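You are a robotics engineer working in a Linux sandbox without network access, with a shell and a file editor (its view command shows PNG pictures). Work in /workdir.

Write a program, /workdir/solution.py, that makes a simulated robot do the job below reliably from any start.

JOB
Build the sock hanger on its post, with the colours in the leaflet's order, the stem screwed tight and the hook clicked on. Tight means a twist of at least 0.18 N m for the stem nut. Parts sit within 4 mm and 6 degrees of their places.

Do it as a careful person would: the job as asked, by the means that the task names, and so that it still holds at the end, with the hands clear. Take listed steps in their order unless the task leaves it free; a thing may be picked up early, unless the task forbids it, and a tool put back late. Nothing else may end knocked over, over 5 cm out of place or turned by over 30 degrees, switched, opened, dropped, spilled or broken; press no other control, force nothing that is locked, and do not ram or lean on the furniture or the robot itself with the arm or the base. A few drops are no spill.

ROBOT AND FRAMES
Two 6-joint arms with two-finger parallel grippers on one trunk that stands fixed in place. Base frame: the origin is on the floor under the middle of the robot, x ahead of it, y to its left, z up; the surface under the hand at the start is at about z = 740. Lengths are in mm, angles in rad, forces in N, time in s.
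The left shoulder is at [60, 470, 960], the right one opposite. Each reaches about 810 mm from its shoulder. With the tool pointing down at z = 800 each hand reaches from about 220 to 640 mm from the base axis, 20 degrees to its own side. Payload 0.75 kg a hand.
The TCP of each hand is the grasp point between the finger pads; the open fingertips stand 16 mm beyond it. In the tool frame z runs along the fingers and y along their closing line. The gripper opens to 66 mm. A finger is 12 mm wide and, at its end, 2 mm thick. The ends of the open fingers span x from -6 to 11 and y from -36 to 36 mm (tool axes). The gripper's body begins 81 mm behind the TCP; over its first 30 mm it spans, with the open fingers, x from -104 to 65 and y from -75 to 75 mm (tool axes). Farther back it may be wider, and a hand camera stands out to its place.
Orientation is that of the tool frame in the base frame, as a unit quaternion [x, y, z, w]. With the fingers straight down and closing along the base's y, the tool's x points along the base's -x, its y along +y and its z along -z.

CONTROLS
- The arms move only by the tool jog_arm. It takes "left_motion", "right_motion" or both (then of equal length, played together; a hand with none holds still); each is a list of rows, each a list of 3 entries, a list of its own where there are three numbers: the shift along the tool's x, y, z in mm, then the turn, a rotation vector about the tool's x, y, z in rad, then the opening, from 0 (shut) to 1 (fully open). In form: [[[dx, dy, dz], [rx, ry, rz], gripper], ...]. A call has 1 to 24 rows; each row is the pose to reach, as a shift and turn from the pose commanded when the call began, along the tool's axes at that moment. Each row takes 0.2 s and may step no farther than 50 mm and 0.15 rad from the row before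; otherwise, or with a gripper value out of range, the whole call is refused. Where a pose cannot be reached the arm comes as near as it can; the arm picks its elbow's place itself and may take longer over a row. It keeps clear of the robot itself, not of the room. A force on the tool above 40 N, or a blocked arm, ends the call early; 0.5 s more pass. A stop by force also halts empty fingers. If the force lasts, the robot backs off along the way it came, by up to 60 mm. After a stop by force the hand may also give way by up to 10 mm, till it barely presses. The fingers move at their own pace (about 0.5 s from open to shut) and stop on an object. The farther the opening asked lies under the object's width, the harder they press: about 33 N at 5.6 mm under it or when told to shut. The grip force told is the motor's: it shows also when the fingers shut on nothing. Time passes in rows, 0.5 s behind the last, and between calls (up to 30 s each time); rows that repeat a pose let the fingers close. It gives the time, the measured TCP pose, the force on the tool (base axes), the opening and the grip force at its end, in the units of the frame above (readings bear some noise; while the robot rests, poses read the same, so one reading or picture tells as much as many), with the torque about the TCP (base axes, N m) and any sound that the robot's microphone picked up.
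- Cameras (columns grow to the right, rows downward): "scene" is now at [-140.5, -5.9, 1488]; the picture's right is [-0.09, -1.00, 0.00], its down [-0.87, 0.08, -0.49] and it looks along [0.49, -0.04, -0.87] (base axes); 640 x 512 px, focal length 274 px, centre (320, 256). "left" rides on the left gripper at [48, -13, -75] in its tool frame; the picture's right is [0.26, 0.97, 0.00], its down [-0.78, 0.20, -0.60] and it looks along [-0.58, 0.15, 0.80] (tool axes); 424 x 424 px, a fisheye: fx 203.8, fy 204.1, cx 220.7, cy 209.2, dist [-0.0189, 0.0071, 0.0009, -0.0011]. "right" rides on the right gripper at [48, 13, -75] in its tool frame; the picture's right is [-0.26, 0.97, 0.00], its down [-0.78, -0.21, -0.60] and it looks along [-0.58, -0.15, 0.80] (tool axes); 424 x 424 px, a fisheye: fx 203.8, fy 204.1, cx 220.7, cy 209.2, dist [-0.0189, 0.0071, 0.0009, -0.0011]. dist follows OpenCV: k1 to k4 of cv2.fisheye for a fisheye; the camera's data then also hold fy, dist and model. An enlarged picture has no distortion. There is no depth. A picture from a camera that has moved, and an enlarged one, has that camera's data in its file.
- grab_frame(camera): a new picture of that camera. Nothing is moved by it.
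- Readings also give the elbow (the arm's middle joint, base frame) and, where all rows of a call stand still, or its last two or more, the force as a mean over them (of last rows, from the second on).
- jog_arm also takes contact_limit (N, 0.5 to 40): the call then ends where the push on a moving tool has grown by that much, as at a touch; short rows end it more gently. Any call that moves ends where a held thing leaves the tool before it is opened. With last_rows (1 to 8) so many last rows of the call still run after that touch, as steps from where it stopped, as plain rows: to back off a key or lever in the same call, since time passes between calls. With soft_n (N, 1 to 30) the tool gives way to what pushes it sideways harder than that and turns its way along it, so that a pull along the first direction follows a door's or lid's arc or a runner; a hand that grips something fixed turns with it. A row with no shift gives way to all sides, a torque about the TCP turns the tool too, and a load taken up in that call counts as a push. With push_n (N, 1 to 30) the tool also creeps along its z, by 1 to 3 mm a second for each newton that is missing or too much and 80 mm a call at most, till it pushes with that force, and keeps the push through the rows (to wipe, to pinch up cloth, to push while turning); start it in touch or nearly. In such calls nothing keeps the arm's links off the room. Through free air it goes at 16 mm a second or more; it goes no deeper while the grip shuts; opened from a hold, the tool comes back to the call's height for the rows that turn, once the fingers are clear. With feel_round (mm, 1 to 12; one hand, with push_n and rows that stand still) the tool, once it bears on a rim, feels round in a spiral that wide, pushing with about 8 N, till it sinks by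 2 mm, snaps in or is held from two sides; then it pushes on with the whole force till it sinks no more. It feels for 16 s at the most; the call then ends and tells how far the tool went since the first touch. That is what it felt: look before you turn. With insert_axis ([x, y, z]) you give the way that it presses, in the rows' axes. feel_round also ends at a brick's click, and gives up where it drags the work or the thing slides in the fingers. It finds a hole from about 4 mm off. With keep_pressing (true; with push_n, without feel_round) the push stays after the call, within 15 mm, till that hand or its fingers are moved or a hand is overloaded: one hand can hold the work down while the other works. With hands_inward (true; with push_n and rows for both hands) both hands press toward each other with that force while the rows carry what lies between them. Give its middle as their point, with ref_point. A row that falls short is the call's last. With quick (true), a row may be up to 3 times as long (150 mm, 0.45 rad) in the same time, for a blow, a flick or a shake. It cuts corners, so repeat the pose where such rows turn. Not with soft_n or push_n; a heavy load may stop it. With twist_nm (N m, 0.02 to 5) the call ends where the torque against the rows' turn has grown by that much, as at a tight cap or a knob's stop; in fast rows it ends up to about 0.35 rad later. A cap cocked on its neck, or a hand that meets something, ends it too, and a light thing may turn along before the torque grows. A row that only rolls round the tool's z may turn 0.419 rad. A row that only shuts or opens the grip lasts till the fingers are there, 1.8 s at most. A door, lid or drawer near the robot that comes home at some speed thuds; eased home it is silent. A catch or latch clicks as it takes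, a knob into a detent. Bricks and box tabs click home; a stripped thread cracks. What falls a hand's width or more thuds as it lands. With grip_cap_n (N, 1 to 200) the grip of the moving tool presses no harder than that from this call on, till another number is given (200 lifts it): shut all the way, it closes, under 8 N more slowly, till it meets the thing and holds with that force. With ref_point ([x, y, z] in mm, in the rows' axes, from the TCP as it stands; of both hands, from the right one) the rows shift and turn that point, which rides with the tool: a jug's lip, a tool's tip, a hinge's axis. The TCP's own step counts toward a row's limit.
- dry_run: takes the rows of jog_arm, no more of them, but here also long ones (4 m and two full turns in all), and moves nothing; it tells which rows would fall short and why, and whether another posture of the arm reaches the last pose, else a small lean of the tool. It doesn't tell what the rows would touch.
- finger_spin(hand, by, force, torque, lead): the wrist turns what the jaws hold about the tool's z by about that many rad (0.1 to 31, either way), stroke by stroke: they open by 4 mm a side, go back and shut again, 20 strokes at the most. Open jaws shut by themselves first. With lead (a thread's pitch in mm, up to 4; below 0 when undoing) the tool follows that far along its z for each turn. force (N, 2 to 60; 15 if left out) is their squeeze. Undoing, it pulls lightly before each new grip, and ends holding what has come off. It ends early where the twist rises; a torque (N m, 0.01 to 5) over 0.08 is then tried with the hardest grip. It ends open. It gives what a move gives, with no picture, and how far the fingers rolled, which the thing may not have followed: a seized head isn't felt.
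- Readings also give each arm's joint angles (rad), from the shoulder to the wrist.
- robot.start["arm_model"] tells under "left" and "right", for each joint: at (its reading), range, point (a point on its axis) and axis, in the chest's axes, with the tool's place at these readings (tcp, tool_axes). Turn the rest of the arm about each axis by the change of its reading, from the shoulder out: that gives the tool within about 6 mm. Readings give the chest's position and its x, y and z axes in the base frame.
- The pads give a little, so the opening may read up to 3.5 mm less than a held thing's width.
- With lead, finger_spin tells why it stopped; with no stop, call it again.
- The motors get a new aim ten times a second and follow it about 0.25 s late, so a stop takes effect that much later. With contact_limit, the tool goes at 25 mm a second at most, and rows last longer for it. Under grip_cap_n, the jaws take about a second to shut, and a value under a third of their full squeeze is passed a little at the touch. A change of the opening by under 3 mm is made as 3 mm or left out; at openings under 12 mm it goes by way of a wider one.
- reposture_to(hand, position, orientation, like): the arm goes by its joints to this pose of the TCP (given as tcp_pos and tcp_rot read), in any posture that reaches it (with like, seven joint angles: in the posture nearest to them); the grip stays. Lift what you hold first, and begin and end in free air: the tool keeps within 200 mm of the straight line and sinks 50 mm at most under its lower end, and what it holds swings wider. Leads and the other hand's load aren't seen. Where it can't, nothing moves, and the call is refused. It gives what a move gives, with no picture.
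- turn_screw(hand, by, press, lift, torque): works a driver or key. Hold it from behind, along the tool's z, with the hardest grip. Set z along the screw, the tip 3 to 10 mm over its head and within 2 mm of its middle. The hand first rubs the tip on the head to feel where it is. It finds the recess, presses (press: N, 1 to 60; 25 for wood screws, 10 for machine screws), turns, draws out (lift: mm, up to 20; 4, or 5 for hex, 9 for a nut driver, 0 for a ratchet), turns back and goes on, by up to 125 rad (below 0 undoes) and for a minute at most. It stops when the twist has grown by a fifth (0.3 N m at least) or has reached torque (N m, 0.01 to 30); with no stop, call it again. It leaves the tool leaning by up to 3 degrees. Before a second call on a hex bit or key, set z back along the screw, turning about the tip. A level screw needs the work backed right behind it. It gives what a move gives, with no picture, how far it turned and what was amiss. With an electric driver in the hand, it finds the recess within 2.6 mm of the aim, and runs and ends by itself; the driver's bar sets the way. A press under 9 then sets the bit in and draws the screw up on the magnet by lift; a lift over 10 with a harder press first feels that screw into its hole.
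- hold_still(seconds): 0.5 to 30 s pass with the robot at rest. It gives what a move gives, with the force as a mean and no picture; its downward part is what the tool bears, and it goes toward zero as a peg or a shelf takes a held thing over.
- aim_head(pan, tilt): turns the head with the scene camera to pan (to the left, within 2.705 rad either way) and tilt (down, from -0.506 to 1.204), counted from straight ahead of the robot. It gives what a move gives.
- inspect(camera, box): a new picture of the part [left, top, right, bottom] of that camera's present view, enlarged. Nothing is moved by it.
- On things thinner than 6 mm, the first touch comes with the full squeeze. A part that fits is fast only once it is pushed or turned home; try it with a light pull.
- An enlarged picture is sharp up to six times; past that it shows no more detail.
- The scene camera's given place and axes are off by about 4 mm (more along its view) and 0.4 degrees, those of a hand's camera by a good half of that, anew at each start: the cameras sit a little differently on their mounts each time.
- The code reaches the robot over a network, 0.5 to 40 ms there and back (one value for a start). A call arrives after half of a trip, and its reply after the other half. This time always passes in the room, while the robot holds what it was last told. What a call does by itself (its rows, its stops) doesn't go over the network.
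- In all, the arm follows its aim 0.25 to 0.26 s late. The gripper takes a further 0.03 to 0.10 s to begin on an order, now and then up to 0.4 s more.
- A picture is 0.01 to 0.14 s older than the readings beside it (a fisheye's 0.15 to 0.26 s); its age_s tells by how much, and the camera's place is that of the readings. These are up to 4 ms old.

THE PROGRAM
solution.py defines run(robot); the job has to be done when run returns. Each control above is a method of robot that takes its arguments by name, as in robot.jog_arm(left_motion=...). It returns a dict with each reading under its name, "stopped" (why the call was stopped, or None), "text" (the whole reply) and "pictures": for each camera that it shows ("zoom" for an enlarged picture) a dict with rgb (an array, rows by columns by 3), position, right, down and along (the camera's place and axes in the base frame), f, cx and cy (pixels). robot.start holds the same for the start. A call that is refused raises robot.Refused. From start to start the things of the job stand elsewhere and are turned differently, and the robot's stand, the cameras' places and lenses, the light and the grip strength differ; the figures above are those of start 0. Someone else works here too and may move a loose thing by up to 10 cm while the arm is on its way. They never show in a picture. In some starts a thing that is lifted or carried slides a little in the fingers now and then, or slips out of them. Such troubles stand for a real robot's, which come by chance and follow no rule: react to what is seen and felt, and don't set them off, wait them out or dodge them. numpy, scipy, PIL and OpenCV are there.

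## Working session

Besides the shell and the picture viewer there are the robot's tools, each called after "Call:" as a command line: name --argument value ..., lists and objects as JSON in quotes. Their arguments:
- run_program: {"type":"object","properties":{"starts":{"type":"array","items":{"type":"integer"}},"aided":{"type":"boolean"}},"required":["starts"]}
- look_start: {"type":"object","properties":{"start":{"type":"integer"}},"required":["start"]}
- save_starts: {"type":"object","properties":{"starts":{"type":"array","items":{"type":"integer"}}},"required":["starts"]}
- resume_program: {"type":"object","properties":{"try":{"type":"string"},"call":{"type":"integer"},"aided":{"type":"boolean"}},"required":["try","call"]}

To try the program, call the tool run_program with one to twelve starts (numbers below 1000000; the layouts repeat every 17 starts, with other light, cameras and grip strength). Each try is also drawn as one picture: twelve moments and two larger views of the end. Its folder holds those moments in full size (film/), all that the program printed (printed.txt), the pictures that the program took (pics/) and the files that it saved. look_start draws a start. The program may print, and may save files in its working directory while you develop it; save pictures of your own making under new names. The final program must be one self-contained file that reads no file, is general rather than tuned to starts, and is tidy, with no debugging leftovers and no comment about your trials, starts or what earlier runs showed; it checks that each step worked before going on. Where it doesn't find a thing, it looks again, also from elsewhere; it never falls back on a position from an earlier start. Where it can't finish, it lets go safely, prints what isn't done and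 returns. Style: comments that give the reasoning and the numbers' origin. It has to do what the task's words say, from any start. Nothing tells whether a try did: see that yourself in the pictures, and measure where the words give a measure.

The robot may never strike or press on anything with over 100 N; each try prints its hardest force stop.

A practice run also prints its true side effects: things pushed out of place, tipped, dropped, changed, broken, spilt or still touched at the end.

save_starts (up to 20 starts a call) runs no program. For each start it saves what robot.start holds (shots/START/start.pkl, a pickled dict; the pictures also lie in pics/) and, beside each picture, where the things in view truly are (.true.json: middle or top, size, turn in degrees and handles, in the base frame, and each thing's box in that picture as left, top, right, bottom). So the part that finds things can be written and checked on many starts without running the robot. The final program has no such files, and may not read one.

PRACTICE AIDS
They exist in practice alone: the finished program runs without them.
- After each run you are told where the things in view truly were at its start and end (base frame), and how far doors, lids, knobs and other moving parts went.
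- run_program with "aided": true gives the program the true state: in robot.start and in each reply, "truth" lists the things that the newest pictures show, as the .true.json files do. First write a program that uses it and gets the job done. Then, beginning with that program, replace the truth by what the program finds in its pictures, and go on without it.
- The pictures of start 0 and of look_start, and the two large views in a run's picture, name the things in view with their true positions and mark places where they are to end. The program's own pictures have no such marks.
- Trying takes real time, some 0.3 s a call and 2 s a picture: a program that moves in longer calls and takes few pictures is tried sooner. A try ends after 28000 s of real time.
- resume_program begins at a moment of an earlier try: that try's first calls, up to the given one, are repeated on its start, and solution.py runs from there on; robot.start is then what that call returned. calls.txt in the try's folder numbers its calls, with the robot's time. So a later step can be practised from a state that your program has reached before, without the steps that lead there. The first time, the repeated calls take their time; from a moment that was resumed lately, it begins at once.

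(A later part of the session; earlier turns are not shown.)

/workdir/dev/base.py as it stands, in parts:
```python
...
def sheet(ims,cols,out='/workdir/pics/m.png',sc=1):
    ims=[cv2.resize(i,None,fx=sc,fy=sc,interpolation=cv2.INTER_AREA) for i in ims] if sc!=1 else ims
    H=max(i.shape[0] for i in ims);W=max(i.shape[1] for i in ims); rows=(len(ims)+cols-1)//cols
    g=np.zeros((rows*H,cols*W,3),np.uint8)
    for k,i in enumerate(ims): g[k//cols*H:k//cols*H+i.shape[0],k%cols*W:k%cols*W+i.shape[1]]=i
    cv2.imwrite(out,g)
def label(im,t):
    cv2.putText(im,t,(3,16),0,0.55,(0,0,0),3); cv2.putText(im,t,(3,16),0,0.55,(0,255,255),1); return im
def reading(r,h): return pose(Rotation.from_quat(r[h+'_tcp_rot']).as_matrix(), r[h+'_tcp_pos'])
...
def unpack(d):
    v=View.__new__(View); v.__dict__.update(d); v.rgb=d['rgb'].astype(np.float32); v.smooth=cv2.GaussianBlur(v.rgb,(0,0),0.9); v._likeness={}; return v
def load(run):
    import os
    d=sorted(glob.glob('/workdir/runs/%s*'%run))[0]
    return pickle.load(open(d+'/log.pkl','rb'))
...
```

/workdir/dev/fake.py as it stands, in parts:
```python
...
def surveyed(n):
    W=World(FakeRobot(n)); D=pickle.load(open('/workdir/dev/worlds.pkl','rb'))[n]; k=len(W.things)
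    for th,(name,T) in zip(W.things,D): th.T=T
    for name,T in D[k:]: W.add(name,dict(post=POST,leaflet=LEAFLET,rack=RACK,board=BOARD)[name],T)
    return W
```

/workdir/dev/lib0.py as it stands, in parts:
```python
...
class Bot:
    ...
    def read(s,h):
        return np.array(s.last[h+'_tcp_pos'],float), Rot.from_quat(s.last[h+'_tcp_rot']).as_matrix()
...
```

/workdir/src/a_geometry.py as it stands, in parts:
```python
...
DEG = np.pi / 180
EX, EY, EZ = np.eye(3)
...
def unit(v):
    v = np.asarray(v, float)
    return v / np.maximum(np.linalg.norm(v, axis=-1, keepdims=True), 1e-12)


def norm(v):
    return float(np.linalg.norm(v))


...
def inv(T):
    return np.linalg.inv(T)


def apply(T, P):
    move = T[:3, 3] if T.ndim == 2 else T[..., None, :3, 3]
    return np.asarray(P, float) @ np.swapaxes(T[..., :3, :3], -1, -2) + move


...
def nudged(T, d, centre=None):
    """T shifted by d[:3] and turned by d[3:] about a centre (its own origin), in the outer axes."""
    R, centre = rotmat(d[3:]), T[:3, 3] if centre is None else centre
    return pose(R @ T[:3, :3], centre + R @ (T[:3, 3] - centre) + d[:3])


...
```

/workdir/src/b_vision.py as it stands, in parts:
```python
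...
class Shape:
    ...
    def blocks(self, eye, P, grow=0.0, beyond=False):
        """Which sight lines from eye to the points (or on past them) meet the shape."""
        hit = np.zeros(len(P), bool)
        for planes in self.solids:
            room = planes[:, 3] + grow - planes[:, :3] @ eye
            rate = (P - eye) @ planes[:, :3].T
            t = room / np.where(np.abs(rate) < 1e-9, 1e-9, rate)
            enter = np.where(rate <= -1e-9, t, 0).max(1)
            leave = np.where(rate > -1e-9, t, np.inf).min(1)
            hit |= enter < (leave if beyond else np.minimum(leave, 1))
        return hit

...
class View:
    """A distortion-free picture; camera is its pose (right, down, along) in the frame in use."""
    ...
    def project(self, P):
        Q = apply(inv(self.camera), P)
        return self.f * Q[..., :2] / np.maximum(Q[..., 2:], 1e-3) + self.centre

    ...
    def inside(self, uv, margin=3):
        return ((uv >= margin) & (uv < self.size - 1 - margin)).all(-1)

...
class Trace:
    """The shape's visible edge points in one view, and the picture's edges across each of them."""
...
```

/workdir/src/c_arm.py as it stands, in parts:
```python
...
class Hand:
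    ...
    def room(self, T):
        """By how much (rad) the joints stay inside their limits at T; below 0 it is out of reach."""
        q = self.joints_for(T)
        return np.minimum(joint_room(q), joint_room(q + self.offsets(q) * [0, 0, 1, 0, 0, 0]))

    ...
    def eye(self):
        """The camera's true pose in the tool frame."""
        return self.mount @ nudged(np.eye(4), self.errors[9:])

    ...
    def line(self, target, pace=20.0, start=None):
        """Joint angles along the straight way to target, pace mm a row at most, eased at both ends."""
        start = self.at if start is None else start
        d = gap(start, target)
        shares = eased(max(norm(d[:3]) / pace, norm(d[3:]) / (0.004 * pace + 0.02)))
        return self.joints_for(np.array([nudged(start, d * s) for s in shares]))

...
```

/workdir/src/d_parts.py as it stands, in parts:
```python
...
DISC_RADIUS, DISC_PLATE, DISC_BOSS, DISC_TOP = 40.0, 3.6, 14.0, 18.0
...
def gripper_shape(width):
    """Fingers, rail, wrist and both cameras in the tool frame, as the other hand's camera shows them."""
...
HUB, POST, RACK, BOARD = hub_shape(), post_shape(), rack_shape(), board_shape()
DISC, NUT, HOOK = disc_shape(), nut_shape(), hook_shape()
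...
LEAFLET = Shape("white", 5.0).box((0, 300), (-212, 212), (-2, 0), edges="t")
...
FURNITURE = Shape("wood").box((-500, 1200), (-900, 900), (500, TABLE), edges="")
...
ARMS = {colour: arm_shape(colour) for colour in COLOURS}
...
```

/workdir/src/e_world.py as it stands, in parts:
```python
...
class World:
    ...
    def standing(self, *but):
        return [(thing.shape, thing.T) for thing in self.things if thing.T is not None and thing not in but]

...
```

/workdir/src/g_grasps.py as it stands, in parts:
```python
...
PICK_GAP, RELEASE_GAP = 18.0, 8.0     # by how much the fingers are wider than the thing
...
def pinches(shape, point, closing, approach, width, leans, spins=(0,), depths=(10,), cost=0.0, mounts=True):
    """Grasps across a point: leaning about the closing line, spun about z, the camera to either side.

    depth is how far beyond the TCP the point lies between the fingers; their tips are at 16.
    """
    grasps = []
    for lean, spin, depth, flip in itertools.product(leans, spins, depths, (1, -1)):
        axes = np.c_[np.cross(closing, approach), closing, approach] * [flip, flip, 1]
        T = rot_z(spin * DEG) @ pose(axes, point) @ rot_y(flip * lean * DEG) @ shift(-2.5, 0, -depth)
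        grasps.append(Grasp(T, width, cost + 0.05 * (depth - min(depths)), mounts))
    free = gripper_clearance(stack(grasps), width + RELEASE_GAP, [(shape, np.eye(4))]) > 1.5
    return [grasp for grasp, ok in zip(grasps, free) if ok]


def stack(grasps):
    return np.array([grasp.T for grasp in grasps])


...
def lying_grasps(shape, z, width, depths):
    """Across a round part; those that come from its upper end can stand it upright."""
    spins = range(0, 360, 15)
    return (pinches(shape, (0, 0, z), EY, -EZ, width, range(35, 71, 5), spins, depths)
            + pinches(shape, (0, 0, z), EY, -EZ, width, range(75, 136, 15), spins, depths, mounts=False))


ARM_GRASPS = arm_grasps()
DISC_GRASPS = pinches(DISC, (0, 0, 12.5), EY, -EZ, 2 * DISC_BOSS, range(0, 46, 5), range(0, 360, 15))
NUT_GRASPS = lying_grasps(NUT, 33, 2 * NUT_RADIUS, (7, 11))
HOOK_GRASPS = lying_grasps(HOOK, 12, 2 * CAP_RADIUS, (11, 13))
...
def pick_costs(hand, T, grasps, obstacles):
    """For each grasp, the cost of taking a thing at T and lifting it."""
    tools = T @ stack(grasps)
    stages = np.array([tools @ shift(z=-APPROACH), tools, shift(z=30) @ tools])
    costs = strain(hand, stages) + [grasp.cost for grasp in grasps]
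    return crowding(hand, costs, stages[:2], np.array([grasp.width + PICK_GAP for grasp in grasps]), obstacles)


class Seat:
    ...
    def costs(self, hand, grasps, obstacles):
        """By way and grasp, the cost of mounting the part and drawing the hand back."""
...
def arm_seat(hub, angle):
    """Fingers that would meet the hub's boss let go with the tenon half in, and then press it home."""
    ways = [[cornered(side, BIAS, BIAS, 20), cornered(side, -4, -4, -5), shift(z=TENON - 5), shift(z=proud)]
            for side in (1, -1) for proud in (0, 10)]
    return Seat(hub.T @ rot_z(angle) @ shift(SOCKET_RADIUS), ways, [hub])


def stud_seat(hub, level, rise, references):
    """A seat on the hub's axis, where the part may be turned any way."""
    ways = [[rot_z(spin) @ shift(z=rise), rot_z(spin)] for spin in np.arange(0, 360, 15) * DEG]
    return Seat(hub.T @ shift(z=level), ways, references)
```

```bash
cd /workdir && cat runs/014_start5/printed.txt | head -24 | cut -c1-220; cat runs/014_start9/printed.txt | head -13 | cut -c1-220; cat > dev/t8.py <<'E'
exec(open('/workdir/dev/fake.py').read())
L=load('014_start0')
for e in L:
    v=unpack(e['view']); print(apply(inv(v.tool),v.camera[:3,3]))
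E
python3 dev/t8.py
```

```text
  20 cal left 0.81 [-0.49  0.98 -2.85] mm [ 1.78 -0.88 -2.79] deg
  23 cal left 0.79 [ 1.71  0.06 -1.45] mm [-0.26 -0.01  0.04] deg
  27 cal left 0.80 [0.18 0.09 2.58] mm [0.36 0.22 0.24] deg
  29 cal left 0.80 [ 0.75 -0.14  0.12] mm [-0.11 -0.07  0.04] deg
  32 cal left 0.80 [-0.64 -0.58  0.43] mm [-0.2   0.16 -0.17] deg
  40 cal right 0.76 [ 7.57 16.36  4.42] mm [1.43 0.32 0.06] deg
  43 cal right 0.75 [-0.9   0.38  1.51] mm [ 0.12 -0.19 -0.12] deg
  46 cal right 0.76 [-1.4   0.59 -1.61] mm [0.24 0.13 0.12] deg
  48 cal right 0.78 [-1.1  -0.42 -1.09] mm [ 0.07 -0.14  0.04] deg
  51 cal right 0.00 [0. 0. 0.] mm [0. 0. 0.] deg
  53 cal right 0.00 [0. 0. 0.] mm [0. 0. 0.] deg
  56 [533.4   49.78 824.29] [array([-0.74, -0.3 ,  0.28,  1.77, -0.55,  1.19, -0.03, -0.06,  0.24]), array([-0.37,  0.32, -0.35, -0.79,  1.04, -1.04,  0.12, -0.04,  0.14])]
  56 plan blue peg arm left [3,9/-35t] 1.2 
  69 sight blue peg arm 0.78 [-0.34 -2.91  2.87] mm [ 2.46  1.34 -0.57] deg
  74 close left width 10.9 [ 0.33 -0.5  -0.5 ] mm [-0.06 -0.04  0.07] deg
  81 watch [  0  15 200  90] 3.0
  90 measure [0.74 0.   0.82 0.  ] [ 47.   0. 331.   0.] tool [ 2.35 -0.23  1.48] mm [-0.1  -0.92  0.32] deg held [ 0.46  2.12 -4.86] mm [ 2.89 -0.45  0.64] deg
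  90 way 0 True
  95    hover corner [3.08 2.53 2.56] rot [-7.85 -8.19 -0.61] F [13.1 -8.2 -3.6]
  95 measure [0.74 0.   0.81 0.  ] [ 43.   0. 324.   0.] tool [-1.67  0.57 -1.02] mm [-0.2   0.32 -0.06] deg held [ 0.32 -0.14 -1.97] mm [ 0.27 -0.09 -0.07] deg
  95    measured corner [ 3.48  1.13 -0.4 ] rot [-7.63 -8.25 -0.76] F [13.1 -8.2 -3.6]
  98    hover corner [2.81 2.65 1.34] rot [-7.9  -8.12 -0.4 ] F [ 5.2 -3.3 -6.3]
 100    press corner [ 3.65  1.39 -5.38] rot [-7.91 -8.08 -0.25] F [-1.   1.8  5.5]
 102    slide corner [ 0.75 -1.98 -8.69] rot [-7.81 -8.32 -0.07] F [15.9 -9.5 -2.3]
  20 cal left 0.81 [-9.42 -9.16  0.08] mm [ 1.08 -1.5  -2.16] deg
  23 cal left 0.80 [-0.11  1.55 -1.53] mm [0.08 0.1  0.2 ] deg
  27 cal left 0.79 [ 0.47 -1.35  0.86] mm [ 0.06  0.14 -0.21] deg
  30 cal left 0.80 [ 0.65 -0.36  0.32] mm [-0.04 -0.08  0.1 ] deg
  32 cal left 0.80 [ 0.21 -1.13  0.17] mm [-0.16  0.12 -0.12] deg
  40 cal right 0.79 [ 8.68  8.54 -1.34] mm [-1.88 -1.26  1.01] deg
  44 cal right 0.79 [ 0.48 -0.1  -0.43] mm [-0.04 -0.01 -0.11] deg
  48 cal right 0.79 [-0.7  -0.02 -0.45] mm [-0.38  0.28  0.02] deg
  52 cal right 0.78 [ 0.08 -0.19  0.26] mm [-0.04 -0.04  0.01] deg
  54 cal right 0.78 [0.22 0.61 0.26] mm [ 0.   -0.06 -0.01] deg
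  58 [482.64 -49.68 823.56] [array([-0.96, -0.17,  0.11,  1.79,  0.45,  0.41, -0.04, -0.07,  0.03]), array([-1.33, -0.53,  0.56,  3.25, -0.23, -2.54, -0.16, -0.03, -0.04])]
  58 plan blue peg arm right [3,9/-5t] 0.9 
  63 sight blue peg arm 0.80 [-4.71  1.33  2.13] mm [-0.51  0.58 -0.63] deg
[ 47.31 -12.41 -75.09]
[ 47.3  -12.11 -75.2 ]
[ 48.01 -14.12 -78.47]
[ 48.4  -13.57 -78.76]
[ 48.38 -13.61 -78.86]
[ 48.26 -13.5  -78.53]
[ 48.04 -13.74 -78.57]
[ 48.13 -13.9  -78.8 ]
```

```bash
cd /workdir && python3 - <<'E'
s=open('src/b_vision.py').read()
s=s.replace("""            hit |= enter < (leave if beyond else np.minimum(leave, 1))
""","""            # A camera is not hidden by its own housing.
            hit |= (enter < (leave if beyond else np.minimum(leave, 1))) & (room.min() < 0)
""")
open('src/b_vision.py','w').write(s)
E
cat > dev/showm.py <<'E'
exec(open('/workdir/dev/base.py').read())
# showm.py run slice [scale cols]: measure views with the fitted edges
def shape_of(n): return ARMS[n.split()[0]] if 'peg arm' in n else {'hub':HUB,'disc':DISC,'stem nut':NUT,'hook':HOOK,'post':POST,'rack':RACK,'board':BOARD,'leaflet':LEAFLET,'furniture':FURNITURE}[n]
if __name__=='__main__':
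  L=load(sys.argv[1]); E=[(i,e) for i,e in enumerate(L) if e['tag']=='measure']; print(len(E)); ims=[]
  for i,e in (eval('E[%s]'%sys.argv[2]) if ':' in sys.argv[2] else [E[int(k)] for k in sys.argv[2].split(',')]):
    v=unpack(e['view']); x=e['x']; c=e['centre']; ride=x[e['k']]
    items=[(shape_of(e['name']),nudged(e['part'],x[0]+x[2]-ride,c))]+[(shape_of(n),nudged(T,-ride,c)) for n,T in e['things'] if n in e['refs']]
    hid=[(gripper_shape(round(e['widths'][0])),nudged(e['own'],x[0]-ride,c)),(gripper_shape(round(e['widths'][1])),nudged(e['mate'],x[1]-ride,c))]+[(shape_of(n),nudged(T,-ride,c)) for n,T in e['things'][1:] if T is not None and n not in e['refs']]
    im=v.rgb.astype(np.uint8)[:,:,::-1].copy(); im=cv2.resize(im,None,fx=1.5,fy=1.5,interpolation=cv2.INTER_CUBIC)
    for b,(S,T) in enumerate(items):
        t=Trace(S,T,v,hid+items[:b]+items[b+1:])
        for (u,w),k in zip((t.uv+0.5)*1.5-0.5,t.kind): cv2.circle(im,(int(u*16),int(w*16)),12,[(255,0,0),(0,0,255),(0,255,0)][k],-1,cv2.LINE_AA,4)
    ims.append(label(im,str(i)))
  sheet(ims,int(sys.argv[4]) if len(sys.argv)>4 else 2,sc=float(sys.argv[3]) if len(sys.argv)>3 else 1)
E
python3 dev/showm.py 014_start9 0:4
```

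```text
6
```

View /workdir/pics/m.png

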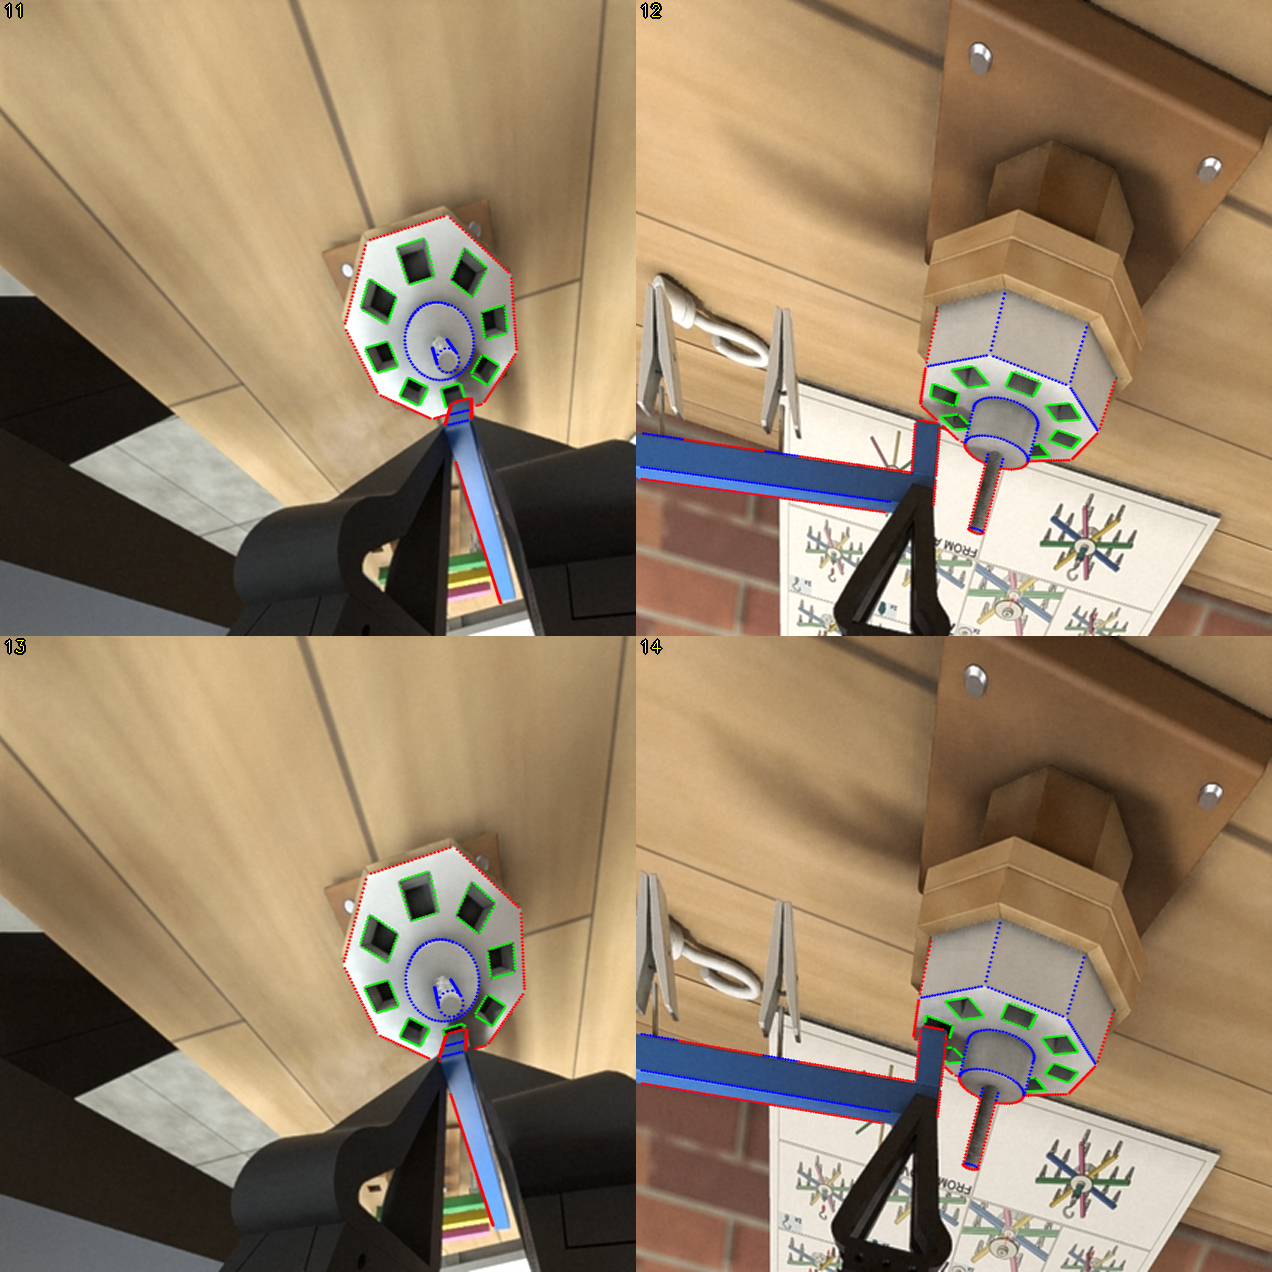

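```bash
cd /workdir && python3 - <<'E'
s=open('src/g_grasps.py').read()
s=s.replace("width + RELEASE_GAP, [(shape, np.eye(4))]) > 1.5","width + RELEASE_GAP, [(shape, np.eye(4))]) > 0.5")
s=s.replace("range(75, 136, 15), spins, depths, mounts=False","range(80, 151, 10), spins, depths, mounts=False")
s=s.replace("DISC_GRASPS = pinches(DISC, (0, 0, 12.5), EY, -EZ, 2 * DISC_BOSS, range(0, 46, 5), range(0, 360, 15))","DISC_GRASPS = pinches(DISC, (0, 0, 13), EY, -EZ, 2 * DISC_BOSS, range(0, 51, 5), range(0, 360, 10))")
open('src/g_grasps.py','w').write(s)
E
cat > dev/t6.py <<'E'
exec(open('/workdir/dev/fake.py').read())
def lean(g): return np.arccos(-g.T[2,2])/DEG
for G in (DISC_GRASPS,NUT_GRASPS,HOOK_GRASPS): print(len(G),np.unique(np.round([lean(g) for g in G]),return_counts=True))
for n in eval(sys.argv[1]):
    W=surveyed(n); out='%2d'%n; t=time.time()
    now={p:W.standing(p) for p in (W.disc,W.nut,W.hook)}
    for k,arm in enumerate(W.arms): arm.T=arm_seat(W.hub,k*45*DEG).T
    for p,seat in ((W.disc,stud_seat(W.hub,14.4,45,[])),(W.nut,stud_seat(W.hub,32.4,28,[])),(W.hook,stud_seat(W.hub,84.4,30,[]))):
        out+=' | %s'%p.name
        for h in W.hands:
            pc=pick_costs(h,p.T,p.grasps,W.standing(p)); ok=np.isfinite(pc); pn=np.isfinite(pick_costs(h,p.T,p.grasps,now[p]))
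            if not ok.any() and not pn.any(): continue
            out+=' %s now %d later %d'%(h.name[0],pn.sum(),ok.sum())
            if ok.any():
                G=[g for g,o in zip(p.grasps,ok) if o]; d=pc[ok]+seat.costs(h,G,W.standing(p)).min(0); k=d.argmin()
                out+=' direct %.1f (%.0f)'%(d[k],lean(G[k])) if np.isfinite(d[k]) else ' NODIRECT'
        p.T=seat.T
    print(out,'%.0fs'%(time.time()-t))
E
python3 dev/t6.py 'range(17)'
```

```text
792 (array([ 0.,  5., 10., 15., 20., 25., 30., 35., 40., 45., 50.]), array([72, 72, 72, 72, 72, 72, 72, 72, 72, 72, 72]))
1536 (array([ 35.,  40.,  45.,  50.,  55.,  60.,  65.,  70.,  80.,  90., 100., 110., 120., 130., 140., 150.]), array([96, 96, 96, 96, 96, 96, 96, 96, 96, 96, 96, 96, 96, 96, 96, 96]))
1454 (array([ 35.,  40.,  45.,  50.,  55.,  60.,  65.,  70.,  80.,  90., 100., 110., 120., 130., 140., 150.]), array([50, 72, 84, 96, 96, 96, 96, 96, 96, 96, 96, 96, 96, 96, 96, 96]))
 0 | disc l now 47 later 0 | stem nut r now 30 later 3 direct 1.0 (60) | hook 1s
 1 | disc l now 462 later 554 direct 0.5 (50) | stem nut l now 1 later 1 NODIRECT r now 52 later 16 NODIRECT | hook r now 13 later 0 5s
 2 | disc l now 218 later 232 direct 0.5 (50) | stem nut r now 30 later 6 direct 1.3 (60) | hook r now 14 later 0 4s
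 3 | disc l now 198 later 19 direct 1.1 (40) r now 425 later 33 direct 0.5 (50) | stem nut | hook r now 6 later 0 3s
 4 | disc l now 232 later 28 direct 0.7 (40) | stem nut r now 2 later 2 NODIRECT | hook r now 36 later 36 direct 0.8 (70) 3s
 5 | disc l now 143 later 1 direct 1.9 (50) | stem nut r now 20 later 20 NODIRECT | hook r now 16 later 1 NODIRECT 1s
 6 | disc l now 179 later 204 direct 0.5 (50) | stem nut r now 73 later 1 direct 2.5 (45) | hook r now 34 later 15 NODIRECT 3s
 7 | disc l now 122 later 28 direct 0.9 (35) | stem nut | hook 1s
 8 | disc l now 44 later 44 direct 1.1 (35) | stem nut | hook r now 1 later 6 direct 1.3 (55) 2s
 9 | disc l now 401 later 510 direct 0.5 (50) | stem nut r now 53 later 60 direct 0.4 (45) | hook r now 8 later 8 NODIRECT 3s
10 | disc l now 69 later 0 | stem nut r now 60 later 60 direct 0.4 (35) | hook r now 24 later 6 NODIRECT 3s
11 | disc l now 304 later 283 direct 0.5 (50) | stem nut r now 52 later 67 direct 0.4 (70) | hook r now 6 later 8 NODIRECT 5s
12 | disc l now 409 later 493 direct 0.5 (0) | stem nut l now 29 later 0 r now 18 later 6 NODIRECT | hook r now 10 later 0 15s
13 | disc l now 43 later 5 direct 1.3 (50) | stem nut | hook r now 9 later 9 direct 1.6 (55) 1s
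14 | disc l now 339 later 0 r now 318 later 0 | stem nut r now 6 later 6 NODIRECT | hook r now 4 later 9 direct 1.6 (70) 3s
15 | disc l now 326 later 507 direct 0.7 (45) | stem nut r now 7 later 2 NODIRECT | hook 2s
16 | disc l now 35 later 62 direct 1.0 (35) | stem nut r now 7 later 0 | hook r now 21 later 0 2s
```

```bash
cd /workdir && cat > dev/fing.py <<'E'
exec(open('/workdir/dev/fake.py').read())
def finger_view(n,name,f=520,size=(560,420)):
    S=pickle.load(open('/workdir/shots/%d/start.pkl'%n,'rb')); p=S['pictures'][name]; mount=inv(reading(S,name))@View(p).camera
    z=unit([0,0,5]-mount[:3,3]); x=unit(np.cross(np.cross(z,EY),z)); R=np.c_[x,np.cross(z,x),z]
    u,v=np.meshgrid(np.arange(size[0])+.5-size[0]/2,np.arange(size[1])+.5-size[1]/2)
    Q=np.stack([u/f,v/f,np.ones_like(u)],-1)@R.T@mount[:3,:3]
    a=np.arctan2(np.hypot(Q[...,0],Q[...,1]),Q[...,2]); k=p['dist']; a=a*(1+k[0]*a**2+k[1]*a**4+k[2]*a**6+k[3]*a**8)
    uv=unit(Q[...,:2])*a[...,None]*[p['f'],p['fy']]+[p['cx']-.5,p['cy']-.5]
    rgb=cv2.remap(np.asarray(p['rgb']),uv[...,0].astype(np.float32),uv[...,1].astype(np.float32),cv2.INTER_CUBIC)
    return View(dict(rgb=rgb,f=f,cx=size[0]/2,cy=size[1]/2,right=R[:,0],down=R[:,1],along=R[:,2],position=mount[:3,3])),S[name+'_grip_width']
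if __name__=='__main__':
    ims=[]
    for n in (0,1,2):
        for name in ('left','right'):
            v,w=finger_view(n,name); im=(255*(v.rgb/255)**0.6).astype(np.uint8)[:,:,::-1].copy()
            for s in (1,-1):
                for P in ([-1,33*s,16],[6,33*s,16],[-1,35*s,16],[6,35*s,16],[-7,34.5*s,0],[10,34.5*s,0]): cv2.circle(im,tuple(v.project(np.array(P,float)).round().astype(int).tolist()),2,(0,0,255),-1)
            ims.append(label(im,'%d %s %.1f'%(n,name,w)))
    sheet(ims,2)
E
python3 dev/fing.py
```

```text
(no output)
```

View /workdir/pics/m.png

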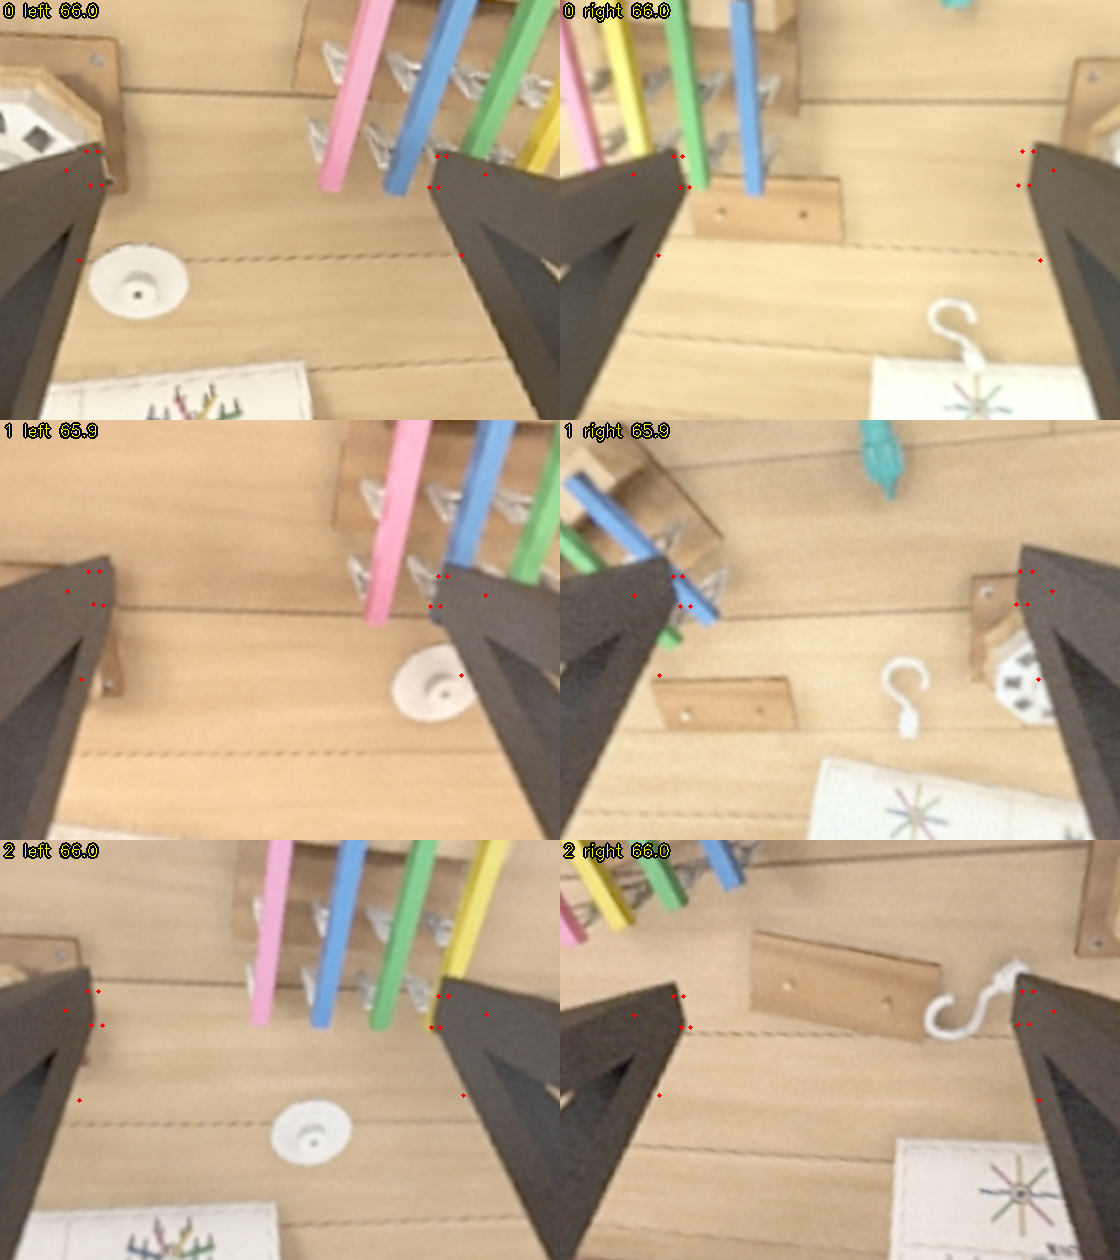

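Call:
save_starts --starts '[17,18,19,20,21,22,23,24,25,26,27,28,29,30,31,32,33]'

```text
shots/17: start.pkl, pics/000_scene.true.json, pics/000_right.true.json, pics/000_left.true.json
shots/18: start.pkl, pics/000_scene.true.json, pics/000_right.true.json, pics/000_left.true.json
shots/19: start.pkl, pics/000_scene.true.json, pics/000_right.true.json, pics/000_left.true.json
shots/20: start.pkl, pics/000_scene.true.json, pics/000_right.true.json, pics/000_left.true.json
shots/21: start.pkl, pics/000_scene.true.json, pics/000_right.true.json, pics/000_left.true.json
shots/22: start.pkl, pics/000_scene.true.json, pics/000_right.true.json, pics/000_left.true.json
shots/23: start.pkl, pics/000_scene.true.json, pics/000_right.true.json, pics/000_left.true.json
shots/24: start.pkl, pics/000_scene.true.json, pics/000_right.true.json, pics/000_left.true.json
shots/25: start.pkl, pics/000_scene.true.json, pics/000_right.true.json, pics/000_left.true.json
shots/26: start.pkl, pics/000_scene.true.json, pics/000_right.true.json, pics/000_left.true.json
shots/27: start.pkl, pics/000_scene.true.json, pics/000_right.true.json, pics/000_left.true.json
shots/28: start.pkl, pics/000_scene.true.json, pics/000_right.true.json, pics/000_left.true.json
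shots/29: start.pkl, pics/000_scene.true.json, pics/000_right.true.json, pics/000_left.true.json
shots/30: start.pkl, pics/000_scene.true.json, pics/000_right.true.json, pics/000_left.true.json
shots/31: start.pkl, pics/000_scene.true.json, pics/000_right.true.json, pics/000_left.true.json
shots/32: start.pkl, pics/000_scene.true.json, pics/000_right.true.json, pics/000_left.true.json
shots/33: start.pkl, pics/000_scene.true.json, pics/000_right.true.json, pics/000_left.true.json
```

```bash
cd /workdir && cat > dev/fing2.py <<'E'
src=open('/workdir/dev/fing.py').read(); exec(src[:src.index("if __name__")])
from scipy.sparse import lil_matrix
D=[]
for n in range(34):
    for name in ('left','right'):
        v,w=finger_view(n,name,520,(620,420)); g=v.smooth.max(2); dark=np.median(g[np.r_[200:260],:12]); m=(g<dark+0.45*(np.median(g[:120])-dark)).astype(np.uint8)
        m=cv2.morphologyEx(m,cv2.MORPH_OPEN,np.ones((7,7))); cs=sorted(cv2.findContours(m,cv2.RETR_EXTERNAL,cv2.CHAIN_APPROX_NONE)[0],key=cv2.contourArea)[-2:]
        P=np.vstack(cs)[::3,0].astype(float); P=P[v.inside(P,4)]
        tips=v.project(np.array([[3,33,16],[3,-33,16.]])); P=P[np.linalg.norm(P[:,None]-tips,axis=2).min(1)<110]
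        D.append((v,w,P))
def segs(p,w):
    x0,x1,z,a,b,c=p; S=[]
    for s in (1,-1):
        A=np.array([x0,s*w/2,z]);B=np.array([x1,s*w/2,z]);C=np.array([x1,s*(w/2+2),z])
        S+=[(A,B),(B,C),(A,A+[a,s*6.8,-71]),(C,C+[b,s*c,-71])]
    return np.array(S)
def res1(p,d,item):
    v,w,P=item; S=v.project(apply(nudged(np.eye(4),d,v.camera[:3,3]),segs(p,w).reshape(-1,3))).reshape(-1,2,2)
    a,b=S[:,0],S[:,1]; t=np.clip(((P[:,None]-a)*(b-a)).sum(2)/((b-a)**2).sum(1),0,1)
    return np.linalg.norm(P[:,None]-a-t[...,None]*(b-a),axis=2).min(1)/1.5
def res(x):
    return np.concatenate([np.r_[res1(x[:6],np.r_[x[6+3*i:9+3*i],0,0,0],it),x[6+3*i:9+3*i]/4] for i,it in enumerate(D)])
x=np.r_[0,8.5,16,-29,20,26,np.zeros(3*len(D))]
sp=lil_matrix((len(res(x)),len(x))); r=0
for i,it in enumerate(D): k=len(it[2])+3; sp[r:r+k,:6]=1; sp[r:r+k,6+3*i:9+3*i]=1; r+=k
o=least_squares(res,x,jac_sparsity=sp,loss='soft_l1',max_nfev=60); x=o.x; d=x[6:].reshape(-1,3)
print(x[:6],'mean',d.mean(0),'sd',d.std(0),'med res px',np.median(np.abs(o.fun))*1.5); print(d[::2].mean(0),d[1::2].mean(0)); print(d[:6])
print([round(float(np.median(res1(x[:6],np.r_[d[i],0,0,0],it))*1.5),1) for i,it in enumerate(D)])
E
time python3 dev/fing2.py
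```

```text
[ -2.08   7.77  17.07 -23.82  13.71  31.21] mean [-0.04  0.07  0.09] sd [2.79 1.89 5.37] med res px 1.1866438533966654
[-0.96  0.27  2.35] [ 0.88 -0.13 -2.17]
[[-1.65  2.05  5.3 ]
 [ 1.59  1.05 -4.97]
 [-0.64  2.73  5.15]
 [ 4.19 -0.64 -2.78]
 [ 3.17 -0.8  -2.03]
 [ 1.26 -1.02 -0.72]]
[5.1, 0.6, 3.1, 1.2, 0.8, 0.8, 1.6, 1.8, 1.9, 0.9, 7.1, 0.5, 1.0, 1.1, 2.4, 0.8, 2.4, 5.4, 0.9, 1.2, 1.3, 1.1, 0.9, 0.5, 1.5, 0.6, 0.8, 1.1, 14.4, 0.9, 8.8, 1.4, 1.9, 0.7, 1.0, 0.7, 0.8, 0.6, 0.6, 0.4, 6.3, 0.4, 0.7, 0.9, 1.4, 7.0, 0.5, 0.6, 2.3, 0.6, 2.8, 7.8, 0.9, 0.9, 0.8, 0.7, 0.9, 0.8, 0.7, 0.7, 12.3, 0.8, 8.3, 0.9, 3.1, 2.5, 1.1, 0.6]
real	0m9.977s
user	0m15.490s
sys	0m0.795s
```

```bash
cd /workdir && python3 - <<'E'
s=open('dev/fing2.py').read()
s=s[:s.index('def res(x)')].replace("dark=np.median(g[np.r_[200:260],:12])","dark=np.percentile(g,12)").replace("dark+0.45*","dark+0.35*")
s+='''
p=np.array([-1,8,16,-24,14,30.]); d=np.zeros((len(D),3))
def one(p,it,d0): return least_squares(lambda d:np.r_[res1(p,np.r_[d,0,0,0],it),d/8],d0,loss='soft_l1').x
for k in range(6):
    d=np.array([one(p,it,d0) for it,d0 in zip(D,d)])
    q=np.array([np.median(res1(p,np.r_[d0,0,0,0],it))*1.5 for it,d0 in zip(D,d)]); ok=q<max(1.2,np.median(q)*1.5)
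    m=d[ok].mean(0); p[:2]+=m[0]; p[2]+=m[2]; d-=m*[1,0,1]
    p=least_squares(lambda p:np.concatenate([res1(p,np.r_[d0,0,0,0],it) for it,d0,o in zip(D,d,ok) if o]),p,loss='soft_l1').x
    print(p,m,d[ok].std(0),np.median(q),ok.sum(),d[::2][ok[::2]].mean(0),d[1::2][ok[1::2]].mean(0))
print(q.round(1))
ims=[]
for i in list(np.argsort(-q)[:2])+[0,1]:
    v,w,P=D[i]; im=(255*(v.rgb/255)**0.6).astype(np.uint8)[:,:,::-1].copy()
    for u in P: cv2.circle(im,tuple(u.astype(int).tolist()),1,(0,255,0),-1)
    for a,b in v.project(apply(nudged(np.eye(4),np.r_[d[i],0,0,0]),segs(p,w).reshape(-1,3))).reshape(-1,2,2).round().astype(int).tolist(): cv2.line(im,tuple(a),tuple(b),(0,0,255))
    ims.append(im)
sheet(ims,2)
'''
open('dev/fing2.py','w').write(s)
E
time python3 dev/fing2.py
```

```text
[ -1.11   8.27  15.11 -24.73  12.53  35.71] [ 0.08 -0.16 -0.32] [2.3  1.43 2.12] 0.8813839592407713 54 [-0.33 -0.2   0.7 ] [ 0.28 -0.13 -0.6 ]
[ -1.22   8.19  15.07 -24.8   12.23  36.73] [-0.1  -0.2  -0.02] [2.34 1.42 2.01] 0.7764126883200049 53 [-0.46 -0.27  0.67] [ 0.38 -0.13 -0.56]
[ -1.21   8.19  15.07 -24.81  12.17  36.92] [-0.  -0.2  0. ] [2.34 1.42 2.01] 0.775502712728954 53 [-0.46 -0.27  0.67] [ 0.38 -0.13 -0.56]
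[ -1.21   8.19  15.07 -24.81  12.16  36.96] [-0.  -0.2  0. ] [2.34 1.42 2.01] 0.7714868378985021 53 [-0.46 -0.27  0.67] [ 0.38 -0.13 -0.56]
[ -1.21   8.19  15.07 -24.81  12.16  36.97] [-0.  -0.2  0. ] [2.34 1.42 2.01] 0.7703631850186485 53 [-0.46 -0.27  0.67] [ 0.38 -0.13 -0.56]
[ -1.21   8.19  15.07 -24.81  12.16  36.97] [-0.  -0.2  0. ] [2.34 1.42 2.01] 0.7702820123325036 53 [-0.46 -0.27  0.67] [ 0.38 -0.13 -0.56]
[1.1 0.5 1.3 0.9 0.8 0.8 0.5 1.3 0.8 0.8 2.4 0.5 0.6 0.9 0.7 0.7 1.5 2.1 0.8 1.  1.1 0.8 0.4 0.4 0.6 0.5 0.6 0.9 7.4 0.8 5.7 0.9 1.3 0.5 0.7 0.6 0.6 0.4 0.4 0.4 1.4 0.4 0.5 0.9 1.  1.9 0.5 0.5 1.1
 0.5 0.8 1.4 0.8 0.8 0.8 0.6 0.8 0.5 0.6 0.5 2.8 0.5 6.5 0.7 2.1 1.4 0.7 0.5]
real	0m10.890s
user	0m12.347s
sys	0m0.894s
```

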